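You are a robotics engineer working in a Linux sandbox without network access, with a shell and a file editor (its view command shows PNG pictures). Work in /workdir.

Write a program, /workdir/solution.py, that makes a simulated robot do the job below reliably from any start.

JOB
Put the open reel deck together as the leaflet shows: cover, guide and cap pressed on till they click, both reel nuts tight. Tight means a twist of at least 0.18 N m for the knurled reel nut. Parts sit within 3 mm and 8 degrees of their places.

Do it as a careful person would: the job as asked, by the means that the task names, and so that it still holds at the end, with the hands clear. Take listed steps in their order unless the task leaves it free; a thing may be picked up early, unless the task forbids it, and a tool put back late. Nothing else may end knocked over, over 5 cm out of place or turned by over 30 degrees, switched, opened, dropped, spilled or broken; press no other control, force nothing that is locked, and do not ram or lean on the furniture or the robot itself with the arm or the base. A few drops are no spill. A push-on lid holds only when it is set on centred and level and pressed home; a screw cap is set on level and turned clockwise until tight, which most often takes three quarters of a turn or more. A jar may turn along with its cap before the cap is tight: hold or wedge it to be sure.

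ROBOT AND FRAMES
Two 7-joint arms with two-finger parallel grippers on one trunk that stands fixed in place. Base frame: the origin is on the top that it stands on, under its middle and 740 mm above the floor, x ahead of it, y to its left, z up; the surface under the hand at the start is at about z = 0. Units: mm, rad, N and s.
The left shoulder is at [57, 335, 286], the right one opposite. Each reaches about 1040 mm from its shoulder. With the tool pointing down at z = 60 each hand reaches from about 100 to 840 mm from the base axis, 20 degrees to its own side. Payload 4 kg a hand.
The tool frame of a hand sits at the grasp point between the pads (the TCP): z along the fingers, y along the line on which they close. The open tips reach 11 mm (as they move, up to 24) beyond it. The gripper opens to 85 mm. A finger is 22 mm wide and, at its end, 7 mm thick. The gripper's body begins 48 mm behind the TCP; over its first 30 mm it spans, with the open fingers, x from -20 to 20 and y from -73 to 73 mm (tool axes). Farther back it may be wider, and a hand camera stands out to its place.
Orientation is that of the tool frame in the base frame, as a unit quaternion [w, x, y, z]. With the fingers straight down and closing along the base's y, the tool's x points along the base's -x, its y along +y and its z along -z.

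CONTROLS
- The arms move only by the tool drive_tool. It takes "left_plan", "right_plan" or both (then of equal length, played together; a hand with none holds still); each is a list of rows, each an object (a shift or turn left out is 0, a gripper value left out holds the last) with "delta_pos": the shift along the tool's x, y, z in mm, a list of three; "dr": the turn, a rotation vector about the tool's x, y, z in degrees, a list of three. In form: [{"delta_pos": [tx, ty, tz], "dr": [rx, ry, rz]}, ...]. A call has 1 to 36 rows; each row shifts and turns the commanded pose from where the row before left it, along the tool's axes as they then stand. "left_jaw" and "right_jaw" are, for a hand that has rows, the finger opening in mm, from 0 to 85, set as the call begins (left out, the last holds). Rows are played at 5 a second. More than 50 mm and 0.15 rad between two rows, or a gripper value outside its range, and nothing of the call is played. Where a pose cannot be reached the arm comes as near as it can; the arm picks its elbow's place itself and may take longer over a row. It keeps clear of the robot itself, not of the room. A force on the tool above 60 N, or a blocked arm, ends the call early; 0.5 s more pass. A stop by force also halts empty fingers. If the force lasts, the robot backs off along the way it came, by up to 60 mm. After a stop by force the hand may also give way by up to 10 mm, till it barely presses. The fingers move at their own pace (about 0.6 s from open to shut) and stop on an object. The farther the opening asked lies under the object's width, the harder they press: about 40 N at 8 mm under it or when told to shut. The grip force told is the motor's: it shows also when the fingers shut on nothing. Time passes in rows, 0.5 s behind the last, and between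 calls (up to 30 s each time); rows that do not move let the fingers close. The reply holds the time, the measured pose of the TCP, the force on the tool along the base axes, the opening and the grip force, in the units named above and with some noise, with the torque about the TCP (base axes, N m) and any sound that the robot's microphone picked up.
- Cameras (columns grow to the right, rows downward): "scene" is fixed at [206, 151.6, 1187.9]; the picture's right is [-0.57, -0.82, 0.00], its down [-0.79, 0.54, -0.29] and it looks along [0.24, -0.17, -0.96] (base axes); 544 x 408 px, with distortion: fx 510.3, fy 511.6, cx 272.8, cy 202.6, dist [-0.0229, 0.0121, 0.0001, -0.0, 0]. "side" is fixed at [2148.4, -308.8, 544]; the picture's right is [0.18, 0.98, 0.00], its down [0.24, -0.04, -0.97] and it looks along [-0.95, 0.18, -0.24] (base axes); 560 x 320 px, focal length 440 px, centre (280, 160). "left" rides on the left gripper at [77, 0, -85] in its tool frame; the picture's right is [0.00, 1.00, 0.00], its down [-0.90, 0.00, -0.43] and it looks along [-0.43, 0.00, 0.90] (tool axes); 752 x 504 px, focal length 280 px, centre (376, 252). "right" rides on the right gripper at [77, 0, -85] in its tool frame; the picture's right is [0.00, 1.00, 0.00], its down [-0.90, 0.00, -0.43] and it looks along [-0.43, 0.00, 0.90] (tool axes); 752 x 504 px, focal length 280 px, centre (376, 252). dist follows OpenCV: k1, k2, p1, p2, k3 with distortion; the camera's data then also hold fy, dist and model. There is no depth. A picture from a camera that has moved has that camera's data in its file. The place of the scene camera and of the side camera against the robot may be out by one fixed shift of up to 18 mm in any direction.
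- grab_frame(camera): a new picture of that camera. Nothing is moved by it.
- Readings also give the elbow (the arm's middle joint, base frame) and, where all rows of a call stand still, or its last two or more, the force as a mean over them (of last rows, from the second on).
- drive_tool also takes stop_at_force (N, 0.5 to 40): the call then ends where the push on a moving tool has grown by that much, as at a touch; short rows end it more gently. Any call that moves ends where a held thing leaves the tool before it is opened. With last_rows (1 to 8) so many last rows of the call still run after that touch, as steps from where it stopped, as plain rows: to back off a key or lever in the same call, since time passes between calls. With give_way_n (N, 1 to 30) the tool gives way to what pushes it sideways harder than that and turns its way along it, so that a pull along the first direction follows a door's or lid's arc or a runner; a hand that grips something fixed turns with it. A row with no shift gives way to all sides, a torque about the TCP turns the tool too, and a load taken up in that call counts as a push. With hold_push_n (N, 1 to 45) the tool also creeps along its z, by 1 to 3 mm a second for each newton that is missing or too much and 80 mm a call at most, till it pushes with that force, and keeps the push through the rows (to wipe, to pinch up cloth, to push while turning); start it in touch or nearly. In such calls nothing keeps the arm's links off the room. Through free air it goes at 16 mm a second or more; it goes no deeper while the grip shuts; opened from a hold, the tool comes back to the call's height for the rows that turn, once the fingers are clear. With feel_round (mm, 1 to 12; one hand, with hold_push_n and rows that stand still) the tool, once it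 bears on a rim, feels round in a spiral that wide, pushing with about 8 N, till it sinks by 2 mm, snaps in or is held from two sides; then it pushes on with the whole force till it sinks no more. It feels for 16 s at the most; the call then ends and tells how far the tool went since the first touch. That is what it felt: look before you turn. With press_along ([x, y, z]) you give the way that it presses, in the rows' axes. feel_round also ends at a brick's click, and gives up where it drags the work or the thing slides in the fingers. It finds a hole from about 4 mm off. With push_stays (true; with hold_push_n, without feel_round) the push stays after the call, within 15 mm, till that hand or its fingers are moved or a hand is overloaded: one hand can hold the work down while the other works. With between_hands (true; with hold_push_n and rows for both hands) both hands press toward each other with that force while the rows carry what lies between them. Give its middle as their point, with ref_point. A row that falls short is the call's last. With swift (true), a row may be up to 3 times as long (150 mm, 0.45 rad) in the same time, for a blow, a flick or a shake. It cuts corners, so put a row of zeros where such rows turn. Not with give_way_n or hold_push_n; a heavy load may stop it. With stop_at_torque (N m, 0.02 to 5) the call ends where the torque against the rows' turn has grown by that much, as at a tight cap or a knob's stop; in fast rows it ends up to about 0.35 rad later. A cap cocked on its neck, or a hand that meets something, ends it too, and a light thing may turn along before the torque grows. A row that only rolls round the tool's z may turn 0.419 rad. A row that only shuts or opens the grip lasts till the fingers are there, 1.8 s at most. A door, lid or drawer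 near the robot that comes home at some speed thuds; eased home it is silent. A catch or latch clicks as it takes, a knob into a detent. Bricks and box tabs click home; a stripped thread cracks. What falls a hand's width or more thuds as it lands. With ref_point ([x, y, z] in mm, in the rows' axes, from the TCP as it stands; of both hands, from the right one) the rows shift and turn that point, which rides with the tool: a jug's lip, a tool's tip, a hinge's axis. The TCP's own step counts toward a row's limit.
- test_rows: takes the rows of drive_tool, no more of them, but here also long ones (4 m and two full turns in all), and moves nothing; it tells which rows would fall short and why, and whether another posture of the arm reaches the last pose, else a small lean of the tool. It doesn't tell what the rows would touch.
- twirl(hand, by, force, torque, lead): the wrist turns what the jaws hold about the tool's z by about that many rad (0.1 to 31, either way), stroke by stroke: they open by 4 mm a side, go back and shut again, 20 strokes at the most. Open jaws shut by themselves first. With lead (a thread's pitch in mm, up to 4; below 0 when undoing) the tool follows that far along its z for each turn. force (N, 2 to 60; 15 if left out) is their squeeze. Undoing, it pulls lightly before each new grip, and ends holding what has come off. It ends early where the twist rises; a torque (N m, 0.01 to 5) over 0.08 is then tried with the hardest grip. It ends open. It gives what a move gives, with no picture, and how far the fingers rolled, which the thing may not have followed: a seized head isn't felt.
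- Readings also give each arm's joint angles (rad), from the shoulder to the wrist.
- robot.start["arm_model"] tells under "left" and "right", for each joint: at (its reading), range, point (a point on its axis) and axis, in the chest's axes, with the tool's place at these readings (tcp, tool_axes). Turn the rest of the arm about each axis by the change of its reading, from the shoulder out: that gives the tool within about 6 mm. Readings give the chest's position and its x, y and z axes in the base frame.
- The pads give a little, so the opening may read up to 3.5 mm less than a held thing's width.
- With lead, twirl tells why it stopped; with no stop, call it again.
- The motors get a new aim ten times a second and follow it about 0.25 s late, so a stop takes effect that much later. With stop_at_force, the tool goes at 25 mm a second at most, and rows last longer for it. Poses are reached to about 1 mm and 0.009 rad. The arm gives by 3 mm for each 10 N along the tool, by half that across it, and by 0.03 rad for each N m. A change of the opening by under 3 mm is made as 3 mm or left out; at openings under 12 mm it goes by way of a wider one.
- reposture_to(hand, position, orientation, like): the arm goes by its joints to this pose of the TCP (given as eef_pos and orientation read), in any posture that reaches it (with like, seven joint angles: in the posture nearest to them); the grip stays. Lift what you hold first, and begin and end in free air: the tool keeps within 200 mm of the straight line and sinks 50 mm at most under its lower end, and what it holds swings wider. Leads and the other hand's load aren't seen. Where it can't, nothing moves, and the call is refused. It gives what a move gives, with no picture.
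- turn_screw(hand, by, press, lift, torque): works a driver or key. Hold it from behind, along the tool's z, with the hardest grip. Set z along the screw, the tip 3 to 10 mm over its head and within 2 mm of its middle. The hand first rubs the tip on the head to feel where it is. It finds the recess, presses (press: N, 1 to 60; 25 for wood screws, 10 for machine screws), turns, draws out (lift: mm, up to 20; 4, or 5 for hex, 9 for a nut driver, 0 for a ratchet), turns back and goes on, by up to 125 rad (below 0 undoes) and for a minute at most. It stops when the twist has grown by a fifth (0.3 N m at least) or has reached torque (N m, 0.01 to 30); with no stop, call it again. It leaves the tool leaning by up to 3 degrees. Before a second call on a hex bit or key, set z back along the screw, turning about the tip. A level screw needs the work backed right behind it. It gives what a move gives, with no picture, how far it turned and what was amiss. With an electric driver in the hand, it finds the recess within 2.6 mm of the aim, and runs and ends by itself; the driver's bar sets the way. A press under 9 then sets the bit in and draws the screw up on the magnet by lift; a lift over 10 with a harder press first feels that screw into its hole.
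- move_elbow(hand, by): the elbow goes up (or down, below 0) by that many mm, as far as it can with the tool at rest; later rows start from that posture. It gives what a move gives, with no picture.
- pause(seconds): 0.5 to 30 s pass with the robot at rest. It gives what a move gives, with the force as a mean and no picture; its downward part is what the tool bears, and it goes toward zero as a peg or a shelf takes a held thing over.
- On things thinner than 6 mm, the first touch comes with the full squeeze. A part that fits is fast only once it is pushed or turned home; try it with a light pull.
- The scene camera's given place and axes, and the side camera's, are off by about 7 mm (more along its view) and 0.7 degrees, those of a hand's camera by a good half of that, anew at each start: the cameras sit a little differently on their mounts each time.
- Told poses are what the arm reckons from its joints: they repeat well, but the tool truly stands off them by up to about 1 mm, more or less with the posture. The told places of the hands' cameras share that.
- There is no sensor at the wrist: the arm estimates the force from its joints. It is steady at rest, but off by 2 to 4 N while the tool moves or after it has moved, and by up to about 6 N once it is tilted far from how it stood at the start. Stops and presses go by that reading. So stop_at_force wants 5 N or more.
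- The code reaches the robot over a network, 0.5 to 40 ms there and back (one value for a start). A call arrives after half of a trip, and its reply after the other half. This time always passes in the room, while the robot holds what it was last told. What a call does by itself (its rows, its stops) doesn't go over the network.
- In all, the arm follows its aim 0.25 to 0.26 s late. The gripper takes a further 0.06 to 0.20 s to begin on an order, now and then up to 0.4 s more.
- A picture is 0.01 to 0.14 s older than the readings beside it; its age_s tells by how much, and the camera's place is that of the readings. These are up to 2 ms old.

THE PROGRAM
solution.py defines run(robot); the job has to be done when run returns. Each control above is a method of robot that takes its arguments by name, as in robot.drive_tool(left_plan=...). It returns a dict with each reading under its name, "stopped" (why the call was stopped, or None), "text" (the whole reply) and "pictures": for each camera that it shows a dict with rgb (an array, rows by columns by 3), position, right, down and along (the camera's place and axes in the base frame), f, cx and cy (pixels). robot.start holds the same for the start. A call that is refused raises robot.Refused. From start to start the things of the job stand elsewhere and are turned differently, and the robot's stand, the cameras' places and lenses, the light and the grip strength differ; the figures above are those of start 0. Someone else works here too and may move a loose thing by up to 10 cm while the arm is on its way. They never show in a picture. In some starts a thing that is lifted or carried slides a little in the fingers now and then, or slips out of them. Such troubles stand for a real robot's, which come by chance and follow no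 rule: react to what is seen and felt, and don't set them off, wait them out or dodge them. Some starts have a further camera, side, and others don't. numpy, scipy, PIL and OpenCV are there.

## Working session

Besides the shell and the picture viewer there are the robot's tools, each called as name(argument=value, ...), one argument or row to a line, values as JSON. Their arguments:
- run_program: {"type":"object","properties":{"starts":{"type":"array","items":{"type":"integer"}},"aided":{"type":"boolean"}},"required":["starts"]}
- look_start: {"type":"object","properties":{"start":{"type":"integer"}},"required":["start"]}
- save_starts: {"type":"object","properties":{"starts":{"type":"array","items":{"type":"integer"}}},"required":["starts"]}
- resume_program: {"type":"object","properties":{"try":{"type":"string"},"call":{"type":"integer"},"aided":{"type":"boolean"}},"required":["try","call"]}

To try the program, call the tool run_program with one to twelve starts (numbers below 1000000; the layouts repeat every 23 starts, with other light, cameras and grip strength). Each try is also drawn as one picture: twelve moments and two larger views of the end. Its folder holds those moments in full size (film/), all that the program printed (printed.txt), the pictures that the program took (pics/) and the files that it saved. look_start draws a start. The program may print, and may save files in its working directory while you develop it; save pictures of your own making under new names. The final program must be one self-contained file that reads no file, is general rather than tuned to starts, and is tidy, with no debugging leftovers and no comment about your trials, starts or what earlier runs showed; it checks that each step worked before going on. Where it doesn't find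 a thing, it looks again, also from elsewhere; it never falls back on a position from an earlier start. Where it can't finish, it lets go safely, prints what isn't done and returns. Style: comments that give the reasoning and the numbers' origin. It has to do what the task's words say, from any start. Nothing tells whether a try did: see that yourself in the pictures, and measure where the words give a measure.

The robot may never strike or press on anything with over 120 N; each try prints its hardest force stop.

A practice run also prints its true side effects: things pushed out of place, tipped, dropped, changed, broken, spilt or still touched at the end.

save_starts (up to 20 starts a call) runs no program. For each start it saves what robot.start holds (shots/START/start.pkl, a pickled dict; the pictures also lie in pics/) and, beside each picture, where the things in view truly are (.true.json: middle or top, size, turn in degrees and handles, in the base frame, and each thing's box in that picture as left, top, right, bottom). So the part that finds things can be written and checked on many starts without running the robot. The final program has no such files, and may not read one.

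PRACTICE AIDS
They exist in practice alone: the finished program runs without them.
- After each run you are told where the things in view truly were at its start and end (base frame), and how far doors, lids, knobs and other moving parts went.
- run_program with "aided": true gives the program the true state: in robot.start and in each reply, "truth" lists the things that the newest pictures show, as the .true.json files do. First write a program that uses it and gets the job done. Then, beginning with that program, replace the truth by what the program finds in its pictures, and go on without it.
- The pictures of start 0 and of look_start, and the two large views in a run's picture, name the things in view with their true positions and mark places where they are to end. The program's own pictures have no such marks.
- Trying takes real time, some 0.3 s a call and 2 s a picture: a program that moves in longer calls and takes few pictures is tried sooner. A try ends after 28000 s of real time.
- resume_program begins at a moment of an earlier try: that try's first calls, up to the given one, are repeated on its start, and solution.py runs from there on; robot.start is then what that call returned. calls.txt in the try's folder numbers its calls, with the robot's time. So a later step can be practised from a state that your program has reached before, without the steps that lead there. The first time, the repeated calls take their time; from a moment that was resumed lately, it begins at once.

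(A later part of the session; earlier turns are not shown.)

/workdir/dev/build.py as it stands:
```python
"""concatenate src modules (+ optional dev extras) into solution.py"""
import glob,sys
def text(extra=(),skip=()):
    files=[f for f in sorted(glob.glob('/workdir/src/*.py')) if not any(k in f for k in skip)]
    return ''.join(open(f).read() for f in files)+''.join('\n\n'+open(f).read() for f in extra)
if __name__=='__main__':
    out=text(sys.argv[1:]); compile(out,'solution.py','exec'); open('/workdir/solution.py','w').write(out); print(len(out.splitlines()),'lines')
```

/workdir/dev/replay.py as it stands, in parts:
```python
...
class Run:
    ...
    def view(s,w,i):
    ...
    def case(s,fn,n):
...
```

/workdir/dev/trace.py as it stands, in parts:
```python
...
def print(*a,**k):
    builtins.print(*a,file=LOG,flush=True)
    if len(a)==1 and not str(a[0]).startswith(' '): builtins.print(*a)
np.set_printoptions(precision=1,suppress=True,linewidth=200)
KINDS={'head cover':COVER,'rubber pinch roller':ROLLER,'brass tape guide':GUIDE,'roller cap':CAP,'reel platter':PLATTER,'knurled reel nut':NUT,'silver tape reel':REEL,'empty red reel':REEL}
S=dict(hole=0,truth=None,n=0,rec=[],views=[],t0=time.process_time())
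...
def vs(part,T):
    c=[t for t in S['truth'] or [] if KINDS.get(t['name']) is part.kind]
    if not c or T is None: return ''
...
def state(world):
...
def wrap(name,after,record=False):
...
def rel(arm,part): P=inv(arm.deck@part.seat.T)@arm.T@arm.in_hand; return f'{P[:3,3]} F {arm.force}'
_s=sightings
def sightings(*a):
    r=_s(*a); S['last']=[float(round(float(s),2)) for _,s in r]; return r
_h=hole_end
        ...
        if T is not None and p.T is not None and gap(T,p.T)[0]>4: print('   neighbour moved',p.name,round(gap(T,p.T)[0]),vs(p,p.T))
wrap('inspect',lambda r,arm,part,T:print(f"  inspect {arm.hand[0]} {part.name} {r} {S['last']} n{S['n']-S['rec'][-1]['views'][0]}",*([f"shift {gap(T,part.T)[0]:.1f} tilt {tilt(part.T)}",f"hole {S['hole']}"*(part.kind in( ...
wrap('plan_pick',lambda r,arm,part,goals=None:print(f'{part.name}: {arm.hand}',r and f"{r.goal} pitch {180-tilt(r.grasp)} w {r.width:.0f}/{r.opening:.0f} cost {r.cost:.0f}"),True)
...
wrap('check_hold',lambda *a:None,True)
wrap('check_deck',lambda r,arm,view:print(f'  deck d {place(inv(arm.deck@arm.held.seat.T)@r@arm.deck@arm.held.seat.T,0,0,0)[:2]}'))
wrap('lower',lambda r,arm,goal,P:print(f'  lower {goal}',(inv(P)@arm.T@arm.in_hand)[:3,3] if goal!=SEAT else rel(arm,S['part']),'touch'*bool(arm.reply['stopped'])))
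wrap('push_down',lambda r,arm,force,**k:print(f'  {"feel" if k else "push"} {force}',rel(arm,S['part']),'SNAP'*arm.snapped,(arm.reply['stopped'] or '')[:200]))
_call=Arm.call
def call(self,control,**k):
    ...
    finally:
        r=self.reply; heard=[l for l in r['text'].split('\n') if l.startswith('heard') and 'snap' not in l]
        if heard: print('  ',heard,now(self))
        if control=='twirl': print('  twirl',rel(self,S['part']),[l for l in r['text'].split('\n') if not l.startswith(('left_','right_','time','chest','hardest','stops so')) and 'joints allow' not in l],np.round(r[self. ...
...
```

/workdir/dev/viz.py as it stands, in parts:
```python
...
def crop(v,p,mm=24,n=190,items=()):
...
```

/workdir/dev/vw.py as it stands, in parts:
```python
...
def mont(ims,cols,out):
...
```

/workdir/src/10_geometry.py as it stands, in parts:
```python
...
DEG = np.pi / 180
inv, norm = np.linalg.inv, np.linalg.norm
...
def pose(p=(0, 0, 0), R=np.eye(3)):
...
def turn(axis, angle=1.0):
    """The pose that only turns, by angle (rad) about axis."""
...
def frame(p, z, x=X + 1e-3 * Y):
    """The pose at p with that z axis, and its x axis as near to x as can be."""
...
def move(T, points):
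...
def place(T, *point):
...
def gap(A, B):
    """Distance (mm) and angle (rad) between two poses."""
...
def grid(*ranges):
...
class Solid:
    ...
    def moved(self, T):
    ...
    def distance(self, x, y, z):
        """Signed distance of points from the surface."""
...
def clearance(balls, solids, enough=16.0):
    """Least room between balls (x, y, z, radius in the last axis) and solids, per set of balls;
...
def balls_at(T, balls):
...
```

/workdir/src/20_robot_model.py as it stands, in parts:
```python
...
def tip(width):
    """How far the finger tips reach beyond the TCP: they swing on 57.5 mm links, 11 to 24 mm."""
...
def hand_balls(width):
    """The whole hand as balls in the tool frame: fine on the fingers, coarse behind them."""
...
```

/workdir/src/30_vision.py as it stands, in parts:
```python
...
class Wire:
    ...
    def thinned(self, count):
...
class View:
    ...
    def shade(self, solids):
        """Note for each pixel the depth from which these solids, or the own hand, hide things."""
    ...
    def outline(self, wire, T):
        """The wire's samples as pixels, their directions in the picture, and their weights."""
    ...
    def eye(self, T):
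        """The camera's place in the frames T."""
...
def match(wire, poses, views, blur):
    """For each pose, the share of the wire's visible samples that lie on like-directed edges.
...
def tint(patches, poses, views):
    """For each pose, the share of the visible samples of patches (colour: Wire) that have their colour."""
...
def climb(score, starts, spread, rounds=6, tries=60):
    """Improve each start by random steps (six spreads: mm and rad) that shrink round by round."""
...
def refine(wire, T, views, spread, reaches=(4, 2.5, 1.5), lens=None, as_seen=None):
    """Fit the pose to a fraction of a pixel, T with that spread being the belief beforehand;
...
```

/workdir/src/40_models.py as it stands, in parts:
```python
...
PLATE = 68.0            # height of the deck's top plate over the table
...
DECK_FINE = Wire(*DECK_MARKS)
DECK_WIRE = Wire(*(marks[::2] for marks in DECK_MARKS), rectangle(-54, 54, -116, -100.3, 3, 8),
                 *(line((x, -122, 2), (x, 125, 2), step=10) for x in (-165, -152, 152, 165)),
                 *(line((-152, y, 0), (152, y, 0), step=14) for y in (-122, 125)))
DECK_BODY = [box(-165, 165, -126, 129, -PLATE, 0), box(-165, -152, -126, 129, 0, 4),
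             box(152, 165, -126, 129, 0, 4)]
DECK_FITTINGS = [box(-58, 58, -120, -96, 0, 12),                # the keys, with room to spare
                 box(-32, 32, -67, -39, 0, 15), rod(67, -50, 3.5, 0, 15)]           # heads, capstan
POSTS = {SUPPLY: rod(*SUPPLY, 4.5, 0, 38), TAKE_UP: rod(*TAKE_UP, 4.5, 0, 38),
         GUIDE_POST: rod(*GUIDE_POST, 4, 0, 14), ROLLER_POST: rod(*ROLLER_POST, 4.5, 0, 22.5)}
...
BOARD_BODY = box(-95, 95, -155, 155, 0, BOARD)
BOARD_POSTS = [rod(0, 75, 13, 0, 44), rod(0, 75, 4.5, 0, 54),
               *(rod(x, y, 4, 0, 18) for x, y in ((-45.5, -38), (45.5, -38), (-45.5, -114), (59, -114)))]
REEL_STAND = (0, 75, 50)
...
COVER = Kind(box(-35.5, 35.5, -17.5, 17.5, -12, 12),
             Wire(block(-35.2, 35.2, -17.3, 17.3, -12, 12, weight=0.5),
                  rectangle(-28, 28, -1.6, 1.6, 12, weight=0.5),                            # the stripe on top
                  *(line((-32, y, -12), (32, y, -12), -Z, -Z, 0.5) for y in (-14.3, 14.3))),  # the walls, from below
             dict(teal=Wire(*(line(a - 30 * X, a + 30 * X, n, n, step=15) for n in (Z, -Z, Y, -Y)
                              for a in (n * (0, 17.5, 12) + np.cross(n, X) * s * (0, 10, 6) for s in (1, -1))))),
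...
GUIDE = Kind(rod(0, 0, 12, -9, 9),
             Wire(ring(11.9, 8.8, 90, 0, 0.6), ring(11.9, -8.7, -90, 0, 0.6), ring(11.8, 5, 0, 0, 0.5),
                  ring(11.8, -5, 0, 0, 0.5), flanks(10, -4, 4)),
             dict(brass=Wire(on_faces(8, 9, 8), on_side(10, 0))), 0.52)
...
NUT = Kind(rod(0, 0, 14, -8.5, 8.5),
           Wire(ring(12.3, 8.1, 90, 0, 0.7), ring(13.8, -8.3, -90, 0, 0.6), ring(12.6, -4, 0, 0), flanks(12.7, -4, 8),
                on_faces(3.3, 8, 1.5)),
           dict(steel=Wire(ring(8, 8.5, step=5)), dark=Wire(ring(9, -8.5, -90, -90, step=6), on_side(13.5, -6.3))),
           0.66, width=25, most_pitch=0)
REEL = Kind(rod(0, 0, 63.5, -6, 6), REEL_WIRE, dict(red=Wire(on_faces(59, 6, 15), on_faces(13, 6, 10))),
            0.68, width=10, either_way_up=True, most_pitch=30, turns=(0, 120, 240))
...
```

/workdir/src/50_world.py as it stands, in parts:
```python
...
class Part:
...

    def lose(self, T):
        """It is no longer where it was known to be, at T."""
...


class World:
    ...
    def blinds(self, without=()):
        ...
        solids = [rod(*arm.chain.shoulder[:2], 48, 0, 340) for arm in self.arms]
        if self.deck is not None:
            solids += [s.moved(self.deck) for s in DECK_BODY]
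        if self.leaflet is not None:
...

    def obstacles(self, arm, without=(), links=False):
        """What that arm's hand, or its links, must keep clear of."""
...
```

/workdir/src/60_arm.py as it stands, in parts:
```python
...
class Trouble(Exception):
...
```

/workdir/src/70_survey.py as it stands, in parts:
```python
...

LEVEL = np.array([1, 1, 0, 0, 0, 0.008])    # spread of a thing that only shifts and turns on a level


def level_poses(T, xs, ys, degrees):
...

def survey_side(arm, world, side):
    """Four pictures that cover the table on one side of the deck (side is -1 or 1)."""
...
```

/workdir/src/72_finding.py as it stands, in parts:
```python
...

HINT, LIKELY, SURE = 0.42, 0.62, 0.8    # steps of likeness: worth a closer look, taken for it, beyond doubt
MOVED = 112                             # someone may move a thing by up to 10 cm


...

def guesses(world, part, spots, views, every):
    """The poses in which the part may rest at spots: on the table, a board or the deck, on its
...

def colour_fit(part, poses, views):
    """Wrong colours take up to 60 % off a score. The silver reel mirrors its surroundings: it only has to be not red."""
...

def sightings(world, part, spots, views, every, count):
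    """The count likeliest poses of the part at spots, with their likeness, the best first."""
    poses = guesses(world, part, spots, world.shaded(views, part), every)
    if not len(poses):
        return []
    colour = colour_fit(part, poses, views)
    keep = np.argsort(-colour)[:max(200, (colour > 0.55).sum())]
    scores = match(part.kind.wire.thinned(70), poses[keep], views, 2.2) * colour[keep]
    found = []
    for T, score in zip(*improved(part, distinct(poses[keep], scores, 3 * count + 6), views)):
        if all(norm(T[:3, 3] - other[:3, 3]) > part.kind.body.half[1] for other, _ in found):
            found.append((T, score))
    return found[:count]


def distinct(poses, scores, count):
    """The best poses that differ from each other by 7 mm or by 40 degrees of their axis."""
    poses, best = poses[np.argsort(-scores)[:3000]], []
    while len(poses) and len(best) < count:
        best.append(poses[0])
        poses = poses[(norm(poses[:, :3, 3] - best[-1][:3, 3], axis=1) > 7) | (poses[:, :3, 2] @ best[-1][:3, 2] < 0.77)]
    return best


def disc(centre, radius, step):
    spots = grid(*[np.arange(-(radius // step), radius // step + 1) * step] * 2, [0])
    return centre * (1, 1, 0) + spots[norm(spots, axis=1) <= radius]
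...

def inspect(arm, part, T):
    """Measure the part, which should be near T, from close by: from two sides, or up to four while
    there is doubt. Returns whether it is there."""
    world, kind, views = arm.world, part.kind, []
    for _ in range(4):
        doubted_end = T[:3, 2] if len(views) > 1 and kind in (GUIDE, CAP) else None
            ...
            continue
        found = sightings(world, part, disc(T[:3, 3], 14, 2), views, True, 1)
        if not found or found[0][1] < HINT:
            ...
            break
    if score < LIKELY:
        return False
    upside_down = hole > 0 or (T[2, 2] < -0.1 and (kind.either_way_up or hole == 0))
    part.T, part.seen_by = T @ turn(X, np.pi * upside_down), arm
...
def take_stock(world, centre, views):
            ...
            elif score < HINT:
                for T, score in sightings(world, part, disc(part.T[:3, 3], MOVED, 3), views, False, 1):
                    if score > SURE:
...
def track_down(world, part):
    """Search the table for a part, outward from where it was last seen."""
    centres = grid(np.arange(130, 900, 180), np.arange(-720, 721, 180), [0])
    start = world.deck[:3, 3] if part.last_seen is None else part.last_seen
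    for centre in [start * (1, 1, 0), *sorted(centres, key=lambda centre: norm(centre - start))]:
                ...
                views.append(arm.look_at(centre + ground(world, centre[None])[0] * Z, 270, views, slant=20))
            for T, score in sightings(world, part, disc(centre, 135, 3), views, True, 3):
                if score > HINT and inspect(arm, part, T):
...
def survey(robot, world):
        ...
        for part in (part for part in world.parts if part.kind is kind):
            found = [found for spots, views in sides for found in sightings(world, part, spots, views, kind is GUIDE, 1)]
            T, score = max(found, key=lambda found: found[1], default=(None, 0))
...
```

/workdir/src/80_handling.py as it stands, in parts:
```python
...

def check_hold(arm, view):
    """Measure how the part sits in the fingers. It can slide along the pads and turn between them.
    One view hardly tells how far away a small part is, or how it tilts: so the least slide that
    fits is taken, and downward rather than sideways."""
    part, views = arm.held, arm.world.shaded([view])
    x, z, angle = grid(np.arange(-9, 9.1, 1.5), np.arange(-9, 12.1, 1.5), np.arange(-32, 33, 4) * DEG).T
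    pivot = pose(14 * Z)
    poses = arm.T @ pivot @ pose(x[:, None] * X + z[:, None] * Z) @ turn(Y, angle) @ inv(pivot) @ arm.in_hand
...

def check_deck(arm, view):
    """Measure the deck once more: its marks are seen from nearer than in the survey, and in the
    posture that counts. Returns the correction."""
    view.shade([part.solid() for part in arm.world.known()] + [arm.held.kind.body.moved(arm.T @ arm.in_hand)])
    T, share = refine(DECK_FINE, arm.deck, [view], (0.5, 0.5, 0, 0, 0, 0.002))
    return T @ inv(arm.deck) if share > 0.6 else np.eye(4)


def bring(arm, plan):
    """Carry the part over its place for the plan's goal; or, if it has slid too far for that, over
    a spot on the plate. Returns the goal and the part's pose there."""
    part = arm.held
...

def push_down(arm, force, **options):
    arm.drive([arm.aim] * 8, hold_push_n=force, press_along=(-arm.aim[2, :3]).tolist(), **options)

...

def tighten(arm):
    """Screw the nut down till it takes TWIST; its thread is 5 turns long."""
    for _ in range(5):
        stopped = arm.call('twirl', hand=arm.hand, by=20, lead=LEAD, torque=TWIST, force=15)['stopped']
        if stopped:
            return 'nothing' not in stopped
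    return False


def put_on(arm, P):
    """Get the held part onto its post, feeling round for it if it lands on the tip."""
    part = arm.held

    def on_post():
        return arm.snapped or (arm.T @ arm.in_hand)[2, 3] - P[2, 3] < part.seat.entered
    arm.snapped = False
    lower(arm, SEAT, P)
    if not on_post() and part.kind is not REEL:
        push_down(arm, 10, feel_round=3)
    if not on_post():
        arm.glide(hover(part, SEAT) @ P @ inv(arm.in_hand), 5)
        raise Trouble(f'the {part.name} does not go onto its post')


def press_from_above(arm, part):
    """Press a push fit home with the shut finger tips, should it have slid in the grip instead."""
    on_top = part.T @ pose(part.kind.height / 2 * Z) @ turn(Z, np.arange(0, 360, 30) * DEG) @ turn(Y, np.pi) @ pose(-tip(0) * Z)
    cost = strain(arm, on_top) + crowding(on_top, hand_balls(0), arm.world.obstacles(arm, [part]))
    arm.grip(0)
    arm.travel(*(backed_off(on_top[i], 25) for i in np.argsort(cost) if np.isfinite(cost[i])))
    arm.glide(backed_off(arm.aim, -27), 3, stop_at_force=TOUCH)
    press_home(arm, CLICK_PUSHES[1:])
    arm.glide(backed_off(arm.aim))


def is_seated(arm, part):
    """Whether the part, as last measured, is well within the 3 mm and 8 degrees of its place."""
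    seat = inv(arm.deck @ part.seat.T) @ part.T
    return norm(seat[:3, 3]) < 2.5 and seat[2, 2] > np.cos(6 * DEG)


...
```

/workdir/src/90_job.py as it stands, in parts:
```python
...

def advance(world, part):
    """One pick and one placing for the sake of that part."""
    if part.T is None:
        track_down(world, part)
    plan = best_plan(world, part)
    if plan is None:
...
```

```bash
cd /workdir; python3 - <<'EOF'
def sub(path,a,b,count=1):
    s=open(path).read(); assert a in s,(path,a); open(path,'w').write(s.replace(a,b,count))
s=open('src/80_handling.py').read()
a=s.index('def check_deck'); b=s.index('def bring')
s=s[:a]+'''def check_deck(arm, view):
    """Measure the deck once more: its marks are seen from nearer than in the survey, and in the
    posture that counts. Returns the correction, or None if the marks are not where they were."""
    view.shade([part.solid() for part in arm.world.known()] + [arm.held.kind.body.moved(arm.T @ arm.in_hand)])
    T, share = refine(DECK_FINE, arm.deck, [view], (0.5, 0.5, 0, 0, 0, 0.002))
    if share < 0.4 and view.outline(DECK_FINE, arm.deck)[2].sum() > 30:
        return None
    return T @ inv(arm.deck) if share > 0.6 else np.eye(4)


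'''+s[b:]
s=s.replace('''        check_hold(arm, view)
        if np.less(gap(inv(grasp), arm.in_hand), (3, 4 * DEG)).all():
            return goal, check_deck(arm, view) @ P
''','''        check_hold(arm, view)
        correction = check_deck(arm, view)
        if correction is None and follow_deck(arm):
            continue
        if np.less(gap(inv(grasp), arm.in_hand), (3, 5 * DEG)).all():
            return goal, P if correction is None else correction @ P
''')
a=s.index('def tighten')
s=s[:a]+'''def tighten(arm):
    """Screw down the nut between the fingers; returns whether it came to take TWIST. Its thread is
    5 turns long. Every two turns the hand is set level and at its due height again, for it drifts."""
    start = arm.T[:3, 3]
    for turns in range(2, 12, 2):
        stopped = arm.call('twirl', hand=arm.hand, by=4 * np.pi, lead=LEAD, torque=TWIST, force=15)['stopped']
        if stopped:
            return 'torque asked for' in stopped
        arm.glide(frame(start - min(turns, 4) * LEAD * Z, -Z, arm.T[:3, 0]), 2, stop_at_force=TOUCH)
    return False


def put_on(arm, P):
    """Get the held part onto its post. Where it may have landed on the tip (its height is known to
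    2 mm) the hand feels round for the hole; a reel, held at its rim, would not bear that."""
    part = arm.held

    def height():
        return (arm.T @ arm.in_hand)[2, 3] - P[2, 3]
    arm.snapped = False
    lower(arm, SEAT, P)
    if height() > part.seat.entered - 1.5 and not arm.snapped and part.kind is not REEL:
        touched = arm.T
        if 'it sank' in (push_down(arm, 10, feel_round=3) or ''):
            return
        if touched[2, 3] - arm.T[2, 3] < 1.5:
            arm.glide(touched, 2)
    if height() > part.seat.entered and not arm.snapped:
        arm.glide(hover(part, SEAT) @ P @ inv(arm.in_hand), 5)
        raise Trouble(f'the {part.name} does not go onto its post')


def confirm(arm, part, P, fast):
    """See where the part is that was let go at P. It is fitted if it is in its seat, and fast."""
    part.T = P
    if not inspect(arm, part, P, expected=True):
        part.lose(P)
    else:
        part.fitted = fast and part.is_near_seat(arm.deck, 2.5, 6 * DEG)


def deliver(arm, plan):
    """Bring the held part to its seat or to a spot on the plate, and let it go."""
    part = arm.held
    goal, P = bring(arm, plan)
    fast = goal == SEAT
    if goal != SEAT:
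        lower(arm, goal, P)
    else:
        put_on(arm, P)
        if part.seat.clicks:
            press_home(arm, CLICK_PUSHES[:2])
        elif part.kind is NUT:
            arm.held = None     # the fingers open and shut from here on
            fast = tighten(arm)
    wide, tight = (part.kind.opening(plan.width, tight) for tight in (False, True))
    has_room = clearance(balls_at(arm.T, hand_balls(wide)), arm.world.obstacles(arm, [part])) > 1
    arm.release(wide if has_room else tight)
    confirm(arm, part, P, fast and (arm.snapped or not part.seat.clicks))


def make_fast(arm, part):
    """Finish a part that sits loose on its post: grip a nut anew, or press a push fit with the shut tips."""
    width, opening, depth = (NUT.width, NUT.width + 12, 9) if part.kind is NUT else (0, 0, 0)
    top = pose(part.T[:3, 3] + (part.kind.height / 2 - depth + tip(width)) * Z)
    poses = top @ turn(Z, np.arange(0, 360, 30) * DEG) @ turn(Y, np.pi)
    cost = strain(arm, poses) + crowding(poses, jaw_balls(width, opening), arm.world.obstacles(arm, [part]))
    arm.grip(opening)
    arm.travel(*(backed_off(poses[i], 25) for i in np.argsort(cost) if np.isfinite(cost[i])))
    arm.snapped = False
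    arm.glide(backed_off(arm.aim, -25), 3, stop_at_force=TOUCH)
    if part.kind is NUT:
        fast = tighten(arm)
    else:
        press_home(arm, CLICK_PUSHES[1:])
    arm.release(opening)
    confirm(arm, part, part.T, fast if part.kind is NUT else arm.snapped)
'''
s=s.replace('''def push_down(arm, force, **options):
    arm.drive(''','''def push_down(arm, force, **options):
    return arm.drive(''')
open('src/80_handling.py','w').write(s)

sub('src/50_world.py','''    def lose(self, T):''','''    def is_near_seat(self, deck, height, angle):
        """Whether it is on its post, at most that high over its seat and turned from it by at most that angle."""
        off = inv(deck @ self.seat.T) @ self.T
        if self.kind in (COVER, REEL):
            askew = min(gap(turn(Z, degrees * DEG), off)[1] for degrees in self.kind.turns)
        else:
            askew = np.arccos(min(1, off[2, 2]))
        return norm(off[:2, 3]) < 2.5 and off[2, 3] < height and askew < angle

    def lose(self, T):''')

sub('src/70_survey.py','''def survey_side(''','''def follow_deck(arm):
    """Look for the deck anew; if it has been moved, so has all that is on it. Returns whether it has."""
    world, views = arm.world, []
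    for _ in range(2):
        views.append(arm.look_at(arm.deck[:3, 3], 330, views, slant=20))
    near = np.arange(-MOVED, MOVED, 7)
    T, _ = search(DECK_WIRE, level_poses(arm.deck, near, near, np.arange(-30, 31, 3)), views, 7)
    T, share = refine(DECK_WIRE, T, views, 2 * LEVEL)
    if share < 0.4 or np.less(gap(T, arm.deck), (2, DEG)).all():
        return False
    shift = T @ inv(arm.deck)
    for part in world.known():
        if part.T[2, 3] > PLATE:
            part.T = shift @ part.T
    for knower in (world, *world.arms):
        knower.deck = shift @ knower.deck
    return True


def survey_side(''')
sub('src/72_finding.py','''MOVED = 112                             # someone may move a thing by up to 10 cm
''','')
sub('src/70_survey.py','''shifts and turns on a level
''','''shifts and turns on a level
MOVED = 112                                 # someone may move a thing by up to 10 cm
''')

s=open('src/72_finding.py').read()
a=s.index('def guesses'); b=s.index('def colour_fit')
s=s[:a]+'''def supports(world, part, spots):
    """The places where the part may have come down: spots on the ground, and once more those that
    lie over another part, on top of that. Each with its height and its vector from a board's edge."""
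    height, beside = ground(world, spots)
    layers = [(spots, height, beside)]
    for other in world.known([part]):
        on = other.solid().distance(spots[:, 0], spots[:, 1], other.T[2, 3]) < 0
        layers.append((spots[on], 0 * height[on] + other.solid().high[2], beside[on]))
    return map(np.concatenate, zip(*layers))


def guesses(world, part, spots, views, every):
    """The poses in which the part may rest level at spots, or sit on its post or stand."""
    kind = part.kind
    spots, height, beside = supports(world, part, spots) if every else (spots, *ground(world, spots))
    poses = [world.deck @ pose(h * Z) @ part.seat.T for h in np.arange(0, part.seat.rise + 2, 2)]
    poses += [board @ pose(REEL_STAND) for board in world.boards if kind is REEL]
    poses = [T @ stances(kind, False) for T in poses if norm(spots[:, :2] - T[:2, 3], axis=1).min() < 10]
    if kind is not REEL:    # most places have the wrong colour for it, however it lies
        keep = tint(kind.patches, pose(spots * (1, 1, 0) + (height + kind.height / 2)[:, None] * Z), views) > 0.12
        spots, height, beside = spots[keep], height[keep], beside[keep]
    return np.concatenate(poses + [resting(kind, R, spots, height, beside) for R in stances(kind, every)])


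def tumbles(world, part, spots, views):
    """Poses in which the part may lean on something near spots after a fall, its lowest point on
    some support. They are too many to try all: random ones are scored on blurred edges, and the best improved."""
    kind, random = part.kind, np.random.default_rng(0)
    size, centre = norm(kind.body.half[1:]) if kind.body.is_round else norm(kind.body.half), spots.mean(0)
    radius = norm(spots - centre, axis=1).max()
    feet, height, _ = supports(world, part, disc(centre, radius + size, 1.5))
    feet[:, 2] = height
    props = np.zeros(len(feet), bool)
    for solid in world.fixtures() + [other.solid() for other in world.known([part])]:
        props |= (solid.high[2] > height + 3) & (solid.distance(*feet.T) < 2 * size)
    if not props.any():
        return np.zeros((0, 4, 4))
    R = pose(R=Rotation.random(4000, random_state=0).as_matrix())
    R = R[R[:, 2, 2] > 0.2] if kind is REEL else R
    points = move(R, kind.balls[:, :3])
    R[:, :3, 3] = -points[np.arange(len(R)), points[..., 2].argmin(1)]
    poses = pose(random.choice(feet[props], 150000)) @ random.choice(R, 150000)
    poses = poses[norm((poses[:, :3, 3] - centre)[:, :2], axis=1) < radius]
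    colour = colour_fit(part, poses, views)
    keep = np.argsort(-colour)[:40000]
    wire = kind.wire.thinned(50)
    scores = match(wire, poses[keep], views, 4) * colour[keep]
    return climb(lambda T: match(wire, T, views, 2.2) * colour_fit(part, T, views), poses[keep[np.argsort(-scores)[:150]]],
                 np.repeat([2.5, 3 / size], 3), 5, 40)[0]


'''+s[b:]
a=s.index('def sightings'); b=s.index('def distinct')
s=s[:a]+'''def sightings(world, part, spots, views, every, count):
    """The count likeliest poses of the part at spots, with their likeness, the best first. With every,
    it may lie in any way; leaning ones are tried only if no level one is beyond doubt."""
    found = likeliest(world, part, guesses(world, part, spots, world.shaded(views, part), every), views, count)
    if every and not any(score > SURE for _, score in found):
        found += likeliest(world, part, tumbles(world, part, spots, views), views, count)
    best = []
    for T, score in sorted(found, key=lambda found: -found[1]):
        if all(norm(T[:3, 3] - other[:3, 3]) > part.kind.body.half[1] for other, _ in best):
            best.append((T, score))
    return best[:count]


def likeliest(world, part, poses, views, count):
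    """Enough of the best of poses for count sightings, improved and with their likeness."""
    for other in world.known([part]):
        poses = poses[other.solid().distance(*poses[:, :3, 3].T) > 3]
    if not len(poses):
        return []
    colour = colour_fit(part, poses, views)
    keep = np.argsort(-colour)[:max(200, (colour > 0.55).sum())]
    scores = match(part.kind.wire.thinned(70), poses[keep], views, 2.2) * colour[keep]
    return list(zip(*improved(part, distinct(poses[keep], scores, 3 * count + 6), views)))


'''+s[b:]
s=s.replace('''def inspect(arm, part, T):
    """Measure the part, which should be near T, from close by: from two sides, or up to four while
    there is doubt. Returns whether it is there."""
    world, kind, views = arm.world, part.kind, []
''','''def inspect(arm, part, T, expected=False):
    """Measure the part, which should be near T, from close by: from two sides, or up to four while
    there is doubt. Returns whether it is there; just where it is expected, a hint of it will do."""
    world, kind, views, origin = arm.world, part.kind, [], T[:3, 3]
''')
s=s.replace('''    if score < LIKELY:
        return False
    upside''','''    if score < LIKELY and not (expected and norm(T[:3, 3] - origin) < 2):
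        return False
    upside''')
s=s.replace('''    centres = grid(np.arange(130, 900, 180), np.arange(-720, 721, 180), [0])
''','''    centres = move(world.deck, grid(np.arange(-630, 631, 180), [-150, 30, 210], [-PLATE]))   # the desk runs along the deck
''')
s=s.replace('''for found in sightings(world, part, spots, views, kind is GUIDE, 1)]''','''for found in sightings(world, part, spots, views, kind is GUIDE, 1)]''')
open('src/72_finding.py','w').write(s)

s=open('src/50_world.py').read()
a=s.index('        if self.deck is not None:\n            solids += [s.moved(self.deck) for s in (*DECK_BODY, *DECK_FITTINGS')
s=s[:a]+'''        return solids + self.fixtures() + [part.solid() for part in self.known(without)]
'''
s=s.replace('''    def obstacles(self''','''    def fixtures(self):
        """The deck and the boards with all that stands out from them."""
        deck = [] if self.deck is None else [s.moved(self.deck) for s in (*DECK_BODY, *DECK_FITTINGS, *POSTS.values())]
        return deck + [s.moved(board) for board in self.boards for s in (BOARD_BODY, *BOARD_POSTS)]

    def obstacles(self''')
open('src/50_world.py','w').write(s)
EOF
grep -n "kind is GUIDE, 1" -B8 -A8 src/72_finding.py
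```

```text
251-        survey_deck(arm, world)
252-        side = np.sign(arm.chain.shoulder[1] * world.deck[1, 0])
253-        views = survey_side(arm, world, side)
254-        world.boards.append(find_board(world, side, views))
255-        sides.append((move(world.deck, grid(side * np.arange(170, 545, 4), np.arange(-245, 230, 4), [-PLATE])), views))
256-    # The plainest come first: their places are then ruled out for the others.
257-    for kind in (REEL, PLATTER, COVER, ROLLER, NUT, GUIDE, CAP):
258-        for part in (part for part in world.parts if part.kind is kind):
259:            found = [found for spots, views in sides for found in sightings(world, part, spots, views, kind is GUIDE, 1)]
260-            T, score = max(found, key=lambda found: found[1], default=(None, 0))
261-            part.T = T if score > HINT else None
262-    for kind in (PLATTER, NUT):     # of two alike, the one farther left goes to the supply spindle
263-        supply, take_up = (part for part in world.parts if part.kind is kind)
264-        if take_up.T is not None and (supply.T - take_up.T)[:3, 3] @ world.deck[:3, 0] > 0:
265-            supply.T, take_up.T = take_up.T, supply.T
```

```bash
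cd /workdir; python3 - <<'EOF'
def sub(path,a,b,count=1):
    s=open(path).read(); assert a in s,(path,a); open(path,'w').write(s.replace(a,b,count))
f='src/72_finding.py'
sub(f,'''taken for it, beyond doubt
''','''taken for it, beyond doubt
STANDING, OVERTURNED, FALLEN = range(3)  # ways a part may lie: upright, in any level stance, or anyhow and on anything
''')
sub(f,'''def guesses(world, part, spots, views, every):''','''def guesses(world, part, spots, views, ways):''')
sub(f,'''supports(world, part, spots) if every else''','''supports(world, part, spots) if ways == FALLEN else''')
sub(f,'''beside) for R in stances(kind, every)])''','''beside) for R in stances(kind, ways > STANDING)])''')
sub(f,'''def sightings(world, part, spots, views, every, count):
    """The count likeliest poses of the part at spots, with their likeness, the best first. With every,
    it may lie in any way; leaning ones are tried only if no level one is beyond doubt."""
    found = likeliest(world, part, guesses(world, part, spots, world.shaded(views, part), every), views, count)
    if every and not''','''def sightings(world, part, spots, views, ways, count=1):
    """The count likeliest poses of the part at spots, with their likeness, the best first.
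    Leaning ones are tried only if no level one is beyond doubt."""
    found = likeliest(world, part, guesses(world, part, spots, world.shaded(views, part), ways), views, count)
    if ways == FALLEN and not''')
sub(f,'14, 2), views, True, 1)','14, 2), views, FALLEN)')
sub(f,'MOVED, 3), views, False, 1)','MOVED, 3), views, STANDING)')
sub(f,'135, 3), views, True, 3)','135, 3), views, FALLEN, 3)')
sub(f,'''            found = [found for spots, views in sides for found in sightings(world, part, spots, views, kind is GUIDE, 1)]''','''            ways = OVERTURNED if kind is GUIDE else STANDING    # the others look much the same on their heads
            found = [found for spots, views in sides for found in sightings(world, part, spots, views, ways)]''')
f='src/90_job.py'
sub(f,'''def advance(world, part):
    """One pick and one placing for the sake of that part."""
    if part.T is None:
        track_down(world, part)
''','''def advance(world, part, attempt):
    """One pick and one placing for the sake of that part. If it sits loose on its post, it is
    by turns made fast as it is, and taken off and put on again."""
    if part.T is None:
        track_down(world, part)
    if attempt % 2 == 0 and (part.seat.clicks or part.kind is NUT) and part.is_near_seat(world.deck, part.seat.entered, 8 * DEG):
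        arm = part.seen_by or world.arms_near(part.T[:3, 3])[0]
        arm.take_turn()
        return make_fast(arm, part)
''')
sub(f,'advance(world, part)\n','advance(world, part, picks[part])\n')
s=open('dev/trace.py').read()
s=s.replace("wrap('inspect',lambda r,arm,part,T:","wrap('inspect',lambda r,arm,part,T,**k:")
s=s.replace("wrap('check_deck',lambda r,arm,view:print(f'  deck d {place(inv(arm.deck@arm.held.seat.T)@r@arm.deck@arm.held.seat.T,0,0,0)[:2]}'))",
"wrap('check_deck',lambda r,arm,view:print('  deck NOT SEEN' if r is None else f'  deck d {place(inv(arm.deck@arm.held.seat.T)@r@arm.deck@arm.held.seat.T,0,0,0)[:2]}'))")
s=s.replace("""def sightings(*a):
    r=_s(*a); S['last']=[float(round(float(s),2)) for _,s in r]; return r""","""def sightings(world,part,spots,views,ways,count=1):
    t=time.process_time(); r=_s(world,part,spots,views,ways,count); S['last']=[float(round(float(s),2)) for _,s in r]
    if count>1:
        S['rec'].append(dict(fn='sightings',state=state(world),views=(S['n']-2,S['n']),args=[part.name,spots.mean(0)]))
        print('  search',part.name,spots.mean(0)[:2],S['last'],r and vs(part,r[0][0]),f"#{S['n']} cpu {time.process_time()-t:.0f}")
    return r""")
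s=s.replace("""c=[t for t in S['truth'] or [] if KINDS.get(t['name']) is part.kind]""","""c=[t for t in S['truth'] or [] if KINDS.get(t['name']) is part.kind and (part.kind is not REEL or part.name[:3] in t['name'])]""")
s=s.replace("""[l for l in r['text'].split('\\n') if not l.startswith(('left_','right_','time','chest','hardest','stops so')) and 'joints allow' not in l],np.round(r[self.hand+'_ft_torque'],2).tolist())""","""r.get('fingers rolled'),r['stopped'])""")
s=s.replace("f'  {\"feel\" if k else \"push\"} {force}',rel(arm,S['part'])","f'  {\"feel\" if k else \"push\"} {force}',rel(arm,S['part'])")
s=s.replace("(arm.reply['stopped'] or '')[:200]","(arm.reply['stopped'] or '').split('): ')[-1].split('; the comm')[0][:150]")
open('dev/trace.py','w').write(s)
EOF
cat > dev/d1.py <<'EOF'
exec(open('/workdir/dev/replay.py').read())
R=Run('015_start3')
ims=[]
for n in (93,):
    w,(a,p,T),views=R.case('inspect',n)
    t=[t for t in views[0].truth if t['name']=='reel platter']; print(t)
    for vs_,c,r in ((views[:2],T[:3,3],14),([R.view(w,i) for i in (65,66)],T[:3,3]+(40,30,0),135)):
        t0=time.process_time(); f=sightings(w,p,disc(c,r,2 if r<20 else 3),vs_,FALLEN,3); print(time.process_time()-t0,[(T[:3,3],round(np.degrees(np.arccos(T[2,2]))),round(s,2)) for T,s in f])
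        ims+=[crop(v,f[0][0][:3,3],50,300,[(p.kind.wire,f[0][0],(0,255,0))]) for v in vs_]
mont(ims,4,'v/a.png')
EOF
python3 dev/d1.py
```

```text
[{'name': 'reel platter', 'centre': [309.0, -377.0, 16.0], 'size': [52.0, 52.0, 14.0], 'yaw': 117.0, 'tilt': 0, 'foot_top_z': [9.0, 23.0]}, {'name': 'reel platter', 'centre': [414.0, 6.0, 92.0], 'size': [52.0, 52.0, 14.0], 'yaw': 94.0, 'tilt': 53, 'foot_top_z': [59.0, 126.0]}]
1.8584074619999997 [(array([414.54,   4.72,  92.57]), 53, np.float64(1.05))]
2.5855845219999996 [(array([414.39,   4.57,  92.1 ]), 125, np.float64(0.99)), (array([566.23,  23.34,  93.39]), 94, np.float64(0.19)), (array([551.12, -32.37,  75.51]), 4, np.float64(0.14))]
```

```bash
cd /workdir; cat > dev/chaos.py <<'EOF'
import random
RND=random.Random(); S['drops']=collections.Counter(); S['searches']=0
_travel=Arm.travel
def travel(self,*goals):
    p=self.held
    if p and S.pop('fresh',False) and RND.random()<(1,0.25,0)[min(2,S['drops'][p.name])]:
        S['drops'][p.name]+=1
        path=next(filter(None,map(self.route,goals)),None)
        if path:
            k=RND.randrange(1,max(2,len(path)-1)); self.drive(path[:max(0,k-2)]); self.drive((path+path[-1:]*4)[max(0,k-2):k+2],self.width+8)
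            self.drive([self.aim]*8); print('  DROP',p.name,f'{k}/{len(path)}',(inv(self.world.deck)@self.T@self.in_hand)[:3,3]); S['searches']=0
            self.shut()
    _travel(self,*goals)
Arm.travel=travel
_pick=pick
def pick(plan,part):
    _pick(plan,part); S['fresh']=True
_sg=sightings
def sightings(world,part,spots,views,ways,count=1):
    if count>1:
        S['searches']+=1
        if S['searches']>5: raise GiveUp('too many searches')
    return _sg(world,part,spots,views,ways,count)
_adv=advance
def advance(world,part,attempt):
    try:
        if attempt>7: raise GiveUp('too many attempts')
        _adv(world,part,attempt)
    except GiveUp as e:
        print(f'CHAOS: skipped {part.name}: {e} #{S["n"]}'); part.fitted=True; S['searches']=0
EOF
python3 - <<'EOF'
s=open('/workdir/dev/trace.py').read()
s=s.replace("if len(a)==1 and not str(a[0]).startswith(' '): builtins.print(*a)","if len(a)==1 and not str(a[0]).startswith(' ') and 'left the fingers' not in a[0]: builtins.print(*a)")
open('/workdir/dev/trace.py','w').write(s)
EOF
python3 dev/build.py dev/trace.py dev/chaos.py
```

```text
1989 lines
```

run_program(
  starts=[9,21],
  aided=true,
)

```text
start 9: the program ran to its end; ended at 1941 s after 671 calls; force stops 0; side effects: none; picture: runs/017_start9/film.png
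truly, at the start (base frame, mm): open reel deck middle [472.0, 13.0, 53.0], turned 51.0 degrees; reel platter middle [158.0, -296.0, 7.0], turned 161.0 degrees; silver tape reel middle [216.0, -159.0, 50.0], turned 25.0 degrees; reel platter middle [655.0, 376.0, 16.0], turned 30.0 degrees; empty red reel middle [663.0, 291.0, 50.0], turned 67.0 degrees; rubber pinch roller middle [703.0, 131.0, 16.0], turned -9.0 degrees; knurled reel nut middle [125.0, -126.0, 14.0], turned 119.0 degrees; knurled reel nut middle [554.0, 233.0, 9.0], turned -95.0 degrees; roller cap middle [378.0, -228.0, 16.0], turned 137.0 degrees; brass tape guide middle [200.0, -47.0, 14.0], turned -97.0 degrees; head cover middle [785.0, 79.0, 20.0], turned -45.0 degrees; reel deck leaflet middle [261.0, 236.0, 133.0], turned 42.0 degrees; reel board middle [269.0, -212.0, 27.0], turned 45.0 degrees; roller board middle [718.0, 240.0, 27.0], turned 47.0 degrees
truly, at the end (base frame, mm): open reel deck middle [472.0, 13.0, 53.0], turned 51.0 degrees; reel platter middle [384.0, -20.0, 77.0], turned -105.0 degrees; silver tape reel middle [286.0, -132.0, 15.0], turned 35.0 degrees; reel platter middle [485.0, 105.0, 77.0], turned 89.0 degrees; empty red reel middle [485.0, 105.0, 90.0], turned 51.0 degrees; rubber pinch roller middle [632.0, 113.0, 7.0], turned -23.0 degrees; knurled reel nut middle [384.0, -20.0, 104.0], turned -36.0 degrees; knurled reel nut middle [484.0, 105.0, 104.0], turned 172.0 degrees; roller cap middle [572.0, 32.0, 91.0], turned 137.0 degrees; brass tape guide middle [464.0, -90.0, 79.0], turned -13.0 degrees; head cover middle [515.0, -22.0, 80.0], turned -129.0 degrees; blue synth lead middle [624.0, 533.0, 2.0]; reel deck leaflet middle [261.0, 236.0, 133.0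], turned 42.0 degrees; green synth lead middle [656.0, 566.0, 2.0]
no hand gets at the pinch roller; trying again
no hand gets at the pinch roller; trying again
no hand gets at the pinch roller; trying again
no hand gets at the pinch roller; trying again
no hand gets at the pinch roller; trying again
no hand gets at the pinch roller; trying again
CHAOS: skipped pinch roller: too many attempts #48
no hand gets at the silver reel; trying again
no hand gets at the silver reel; trying again
no hand gets at the silver reel; trying again
no hand gets at the silver reel; trying again
no hand gets at the silver reel; trying again
CHAOS: skipped silver reel: too many attempts #112
The deck is put together.
cpu 223 pics 162

start 21: the program ran to its end; ended at 2018 s after 714 calls; force stops 0; side effects: none; picture: runs/017_start21/film.png
truly, at the start (base frame, mm): open reel deck middle [509.0, 19.0, 53.0], turned 46.0 degrees; reel platter middle [213.0, -315.0, 16.0], turned -111.0 degrees; silver tape reel middle [206.0, -170.0, 50.0], turned 25.0 degrees; reel platter middle [782.0, 359.0, 7.0], turned -9.0 degrees; empty red reel middle [654.0, 279.0, 50.0], turned 65.0 degrees; rubber pinch roller middle [774.0, 100.0, 16.0], turned 20.0 degrees; knurled reel nut middle [289.0, -63.0, 9.0], turned 128.0 degrees; knurled reel nut middle [858.0, 138.0, 9.0], turned -162.0 degrees; roller cap middle [300.0, -296.0, 16.0], turned -126.0 degrees; brass tape guide middle [404.0, -296.0, 18.0], turned -145.0 degrees; head cover middle [660.0, 351.0, 21.0], turned -172.0 degrees; reel deck leaflet middle [247.0, 235.0, 133.0], turned 50.0 degrees; roller board middle [707.0, 226.0, 27.0], turned 45.0 degrees; reel board middle [259.0, -223.0, 27.0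], turned 45.0 degrees; blue synth plug middle [697.0, 442.0, 7.0], turned 45.0 degrees; blue synth plug middle [715.0, 460.0, 7.0], turned 45.0 degrees
truly, at the end (base frame, mm): open reel deck middle [509.0, 19.0, 53.0], turned 46.0 degrees; reel platter middle [420.0, -6.0, 77.0], turned -45.0 degrees; silver tape reel middle [419.0, -5.0, 90.0], turned 46.0 degrees; reel platter middle [530.0, 110.0, 77.0], turned 128.0 degrees; empty red reel middle [529.0, 110.0, 90.0], turned 166.0 degrees; rubber pinch roller middle [718.0, 69.0, 13.0], turned -44.0 degrees; knurled reel nut middle [419.0, -6.0, 104.0], turned -38.0 degrees; knurled reel nut middle [529.0, 110.0, 104.0], turned -150.0 degrees; roller cap middle [611.0, 30.0, 91.0], turned -88.0 degrees; brass tape guide middle [493.0, -83.0, 79.0], turned -74.0 degrees; head cover middle [549.0, -19.0, 80.0], turned -134.0 degrees; blue synth lead middle [624.0, 533.0, 2.0]; reel deck leaflet middle [247.0, 235.0, 133.0], turned 50.0 degrees; green synth lead middle [656.0, 566.0, 2.0]
no hand gets at the pinch roller; trying again
no hand gets at the pinch roller; trying again
no hand gets at the pinch roller; trying again
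no hand gets at the pinch roller; trying again
no hand gets at the pinch roller; trying again
no hand gets at the pinch roller; trying again
CHAOS: skipped pinch roller: too many attempts #73
The deck is put together.
cpu 233 pics 170
```

```bash
cd /workdir; for s in 9 21; do echo == $s; grep -v -e "^  hold" -e "^  deck d" -e twirl -e "left the fingers" -e "no hand" -e "^  push" -e "^  lower" runs/017_start$s/log.txt | uniq | cut -c1-130 | grep -A3 -e DROP | grep -v "^--" | sed 's/true-est//; s/  */ /g' ; done
```

```text
== 9
 DROP head cover 35/50 [ 29.1 25.2 110.4]
 search head cover [470.4 50.4] [1.06, 0.35, 0.28] [ 0.8 -0.4 -0.2] tilt 0 #25 cpu 3
 inspect l head cover True [1.09] n2 shift 0.7 tilt 0 [ 1. -0. 0.4] tilt 0 t234 #27
head cover: left seat pitch 0 w 71/85 cost 1
 DROP pinch roller 10/27 [184.5 -93.8 39.8]
 search pinch roller [661.5 96.9] [0.99, 0.33, 0.28] [ 0.8 -0.4 -0.8] tilt 0 #36 cpu 1
 inspect l pinch roller True [0.96] n2 shift 1.0 tilt 0 [ 1.1 -0.1 0.1] tilt 0 t337 #38
pinch roller: left None
 DROP roller cap 5/24 [-200.2 -89.6 35.3]
 search roller cap [ 417.2 -200.3] [1.02, 0.46, 0.36] [-1.4 1.2 0.8] tilt 0 #64 cpu 4
 inspect r roller cap True [1.1] n2 shift 0.7 tilt 0 hole -1.0 [-0.9 0.8 0.5] tilt 0 t609 #66
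roller cap: right seat pitch 0 w 19/35 cost 2
 DROP supply platter 9/27 [-335.1 9.5 40.2]
 search supply platter [ 255.4 -243.4] [1.11, 0.27, 0.18] [-0.7 0.7 -0.2] tilt 0 #75 cpu 1
 inspect r supply platter True [1.15] n2 shift 0.7 tilt 0 [-0.8 0.5 0.4] tilt 0 t716 #77
supply platter: right seat pitch 30 w 52/68 cost 8
 DROP take-up platter 19/23 [98.5 44.5 72.1]
 search take-up platter [499.1 116.9] [0.99, 0.27, 0.26] [ 0.2 -0.3 0.8] tilt 0 #86 cpu 1
 inspect l take-up platter True [1.04] n2 shift 0.8 tilt 0 [0.6 0.1 0.1] tilt 0 t816 #88
take-up platter: left seat pitch 0 w 52/68 cost 2
 DROP silver reel 11/16 [-119.7 54.3 64.3]
 search silver reel [355.6 -47.4] [0.55, 0.42, 0.41] [ -5.7 -5.4 -10.8] tilt 31 #97 cpu 5
 inspect r silver reel True [1.05] n2 shift 13.2 tilt 31 [-1.1 -0.1 0.4] tilt 31 t912 #99
silver reel: right seat pitch 30 w 10/17 cost 2
 DROP silver reel 4/14 [-180.6 57.5 45.8]
 search silver reel [314.7 -92.9] [1.08, 0.18] [-0.9 0.5 0.4] tilt 0 #102 cpu 3
 inspect r silver reel True [1.08] n2 shift 0.4 tilt 0 [-0.6 0.7 0.3] tilt 0 t951 #104
silver reel: right None
 DROP red reel 27/30 [82.6 48.1 71.4]
 search red reel [486.9 106.4] [1.02, 0.1] [1.2 0.1 2. ] tilt 10 #117 cpu 3
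 inspect l red reel True [1.1] n2 shift 2.1 tilt 8 [ 1.1 0.2 -0.1] tilt 10 t1082 #119
red reel: left seat pitch 0 w 10/17 cost 1
 DROP supply nut 27/40 [60. 46.5 68.6]
 search supply nut [474.2 87.8] [0.63, 0.3, 0.29] [ 0.1 -1.4 -0.5] tilt 92 #128 cpu 4
 inspect l supply nut True [0.77] n4 shift 0.9 tilt 90 [ 0.3 -1. 0.3] tilt 92 t1210 #132
supply nut: left upright pitch 60 w 25/41 cost 17
 DROP supply nut 23/39 [38.9 48.6 74.9]
 search supply nut [459.2 72.6] [0.86, 0.35, 0.25] [ 1.1 -1.7 0.6] tilt 0 #135 cpu 2
 inspect l supply nut True [0.96] n2 shift 0.6 tilt 0 [ 1. -1.1 0.4] tilt 0 t1270 #137
supply nut: left seat pitch 0 w 25/41 cost 2
 DROP take-up nut 8/16 [146.4 57.6 54.2]
 search take-up nut [519.5 162.1] [0.99, 0.6, 0.18] [ 0.7 -0.5 0. ] tilt 0 #156 cpu 3
 inspect l take-up nut True [0.99] n2 shift 0.6 tilt 0 [ 0.9 -0. -0.2] tilt 0 t1703 #158
take-up nut: left seat pitch 0 w 25/41 cost 1
== 21
 DROP head cover 15/29 [172.1 2.2 45. ]
 search head cover [627.4 144. ] [0.99, 0.2] [ 0.8 -0.2 0.2] tilt 90 #25 cpu 3
 inspect l head cover True [0.96] n2 shift 0.2 tilt 90 [ 1. -0.1 0.4] tilt 90 t231 #27
head cover: left lying pitch 120 w 71/78 cost 29
 DROP head cover 38/47 [ 5.3 -26.8 49.2]
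 search head cover [533.2 2.9] [1.01] [ 1.1 -0.7 2.6] tilt 6 #38 cpu 4
 inspect l head cover True [0.98] n2 shift 2.4 tilt 0 [0.5 0.3 0.4] tilt 6 t378 #40
head cover: left seat pitch 0 w 35/51 cost 1
 DROP pinch roller 8/15 [142.2 -96.4 48.2]
 search pinch roller [678. 54.2] [0.64, 0.54, 0.41] [ 0. -0.6 1. ] tilt 90 #49 cpu 3
 inspect l pinch roller True [0.7] n4 shift 1.8 tilt 90 [ 1. -0.1 -0.4] tilt 90 t496 #53
pinch roller: left None
 DROP tape guide 6/18 [-218.4 -129.7 41.2]
 search tape guide [ 453.2 -229.8] [1.02] [-0.7 0.1 -0.2] tilt 0 #78 cpu 1
 inspect r tape guide True [1.09] n2 shift 0.6 tilt 0 hole 1.2 [-0.5 -0.5 -0. ] tilt 0 t777 #80
tape guide: right seat pitch 0 w 24/40 cost 1
 DROP roller cap 12/32 [-211.7 -136.9 44.2]
 search roller cap [ 463.1 -229.8] [0.81, 0.41, 0.39] [-0.1 0.4 1.2] tilt 0 #89 cpu 3
 inspect r roller cap True [0.94] n3 shift 1.2 tilt 0 hole -1.9 [-1. -0. 0.6] tilt 0 t886 #92
roller cap: right seat pitch 0 w 19/35 cost 2
 DROP supply platter 1/32 [-432.8 -21.8 -6.5]
 search supply platter [ 227.3 -310.5] [1.06, 0.28] [-0.3 0.2 0.6] tilt 13 #101 cpu 1
 inspect r supply platter True [1.08] n2 shift 0.2 tilt 12 [-0.3 0.2 0.4] tilt 13 t986 #103
supply platter: right seat pitch 45 w 52/68 cost 7
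 DROP take-up platter 9/25 [308.2 25.6 51.9]
 search take-up platter [704.2 258.5] [0.89, 0.26, 0.14] [ 1.2 -0.3 0.6] tilt 56 #112 cpu 3
 inspect l take-up platter True [1.08] n2 shift 1.0 tilt 56 [0.7 0.4 0.1] tilt 56 t1090 #114
take-up platter: left upright pitch 60 w 52/68 cost 13
 DROP silver reel 17/19 [-79.3 50.1 71.4]
 search silver reel [419.1 -5. ] [0.74, 0.48, 0.18] [-0.1 0.7 -3.2] tilt 12 #127 cpu 4
 inspect r silver reel True [0.9] n2 shift 3.5 tilt 12 [-0.7 0.1 0.2] tilt 12 t1246 #129
silver reel: right seat pitch 0 w 10/17 cost 1
 DROP red reel 8/25 [214.5 64.6 76.4]
 search red reel [611.4 217.6] [1.01, 0.09] [-0.2 0.1 0.8] tilt 22 #138 cpu 4
 inspect l red reel True [1.0] n2 shift 0.9 tilt 22 [-0.3 -0. 1.7] tilt 22 t1341 #140
red reel: left seat pitch 15 w 10/17 cost 2
 DROP supply nut 3/15 [-210.7 103.5 41.7]
 search supply nut [289.8 -63.3] [1.04, 0.34, 0.21] [-1.2 -0.3 0.9] tilt 0 #149 cpu 3
 inspect r supply nut True [1.0] n2 shift 1.0 tilt 0 [-1.1 0.1 0.1] tilt 0 t1447 #151
supply nut: right seat pitch 0 w 25/41 cost 4
 DROP take-up nut 6/28 [ 310.2 -163.8 64.2]
 search take-up nut [842.7 129.2] [0.95, 0.28] [ 0.7 -0. 1. ] tilt 25 #160 cpu 3
 inspect l take-up nut True [0.9] n2 shift 1.0 tilt 24 [ 0.6 0. -0.1] tilt 25 t1741 #162
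take-up nut: left upright pitch 60 w 25/41 cost 13
```

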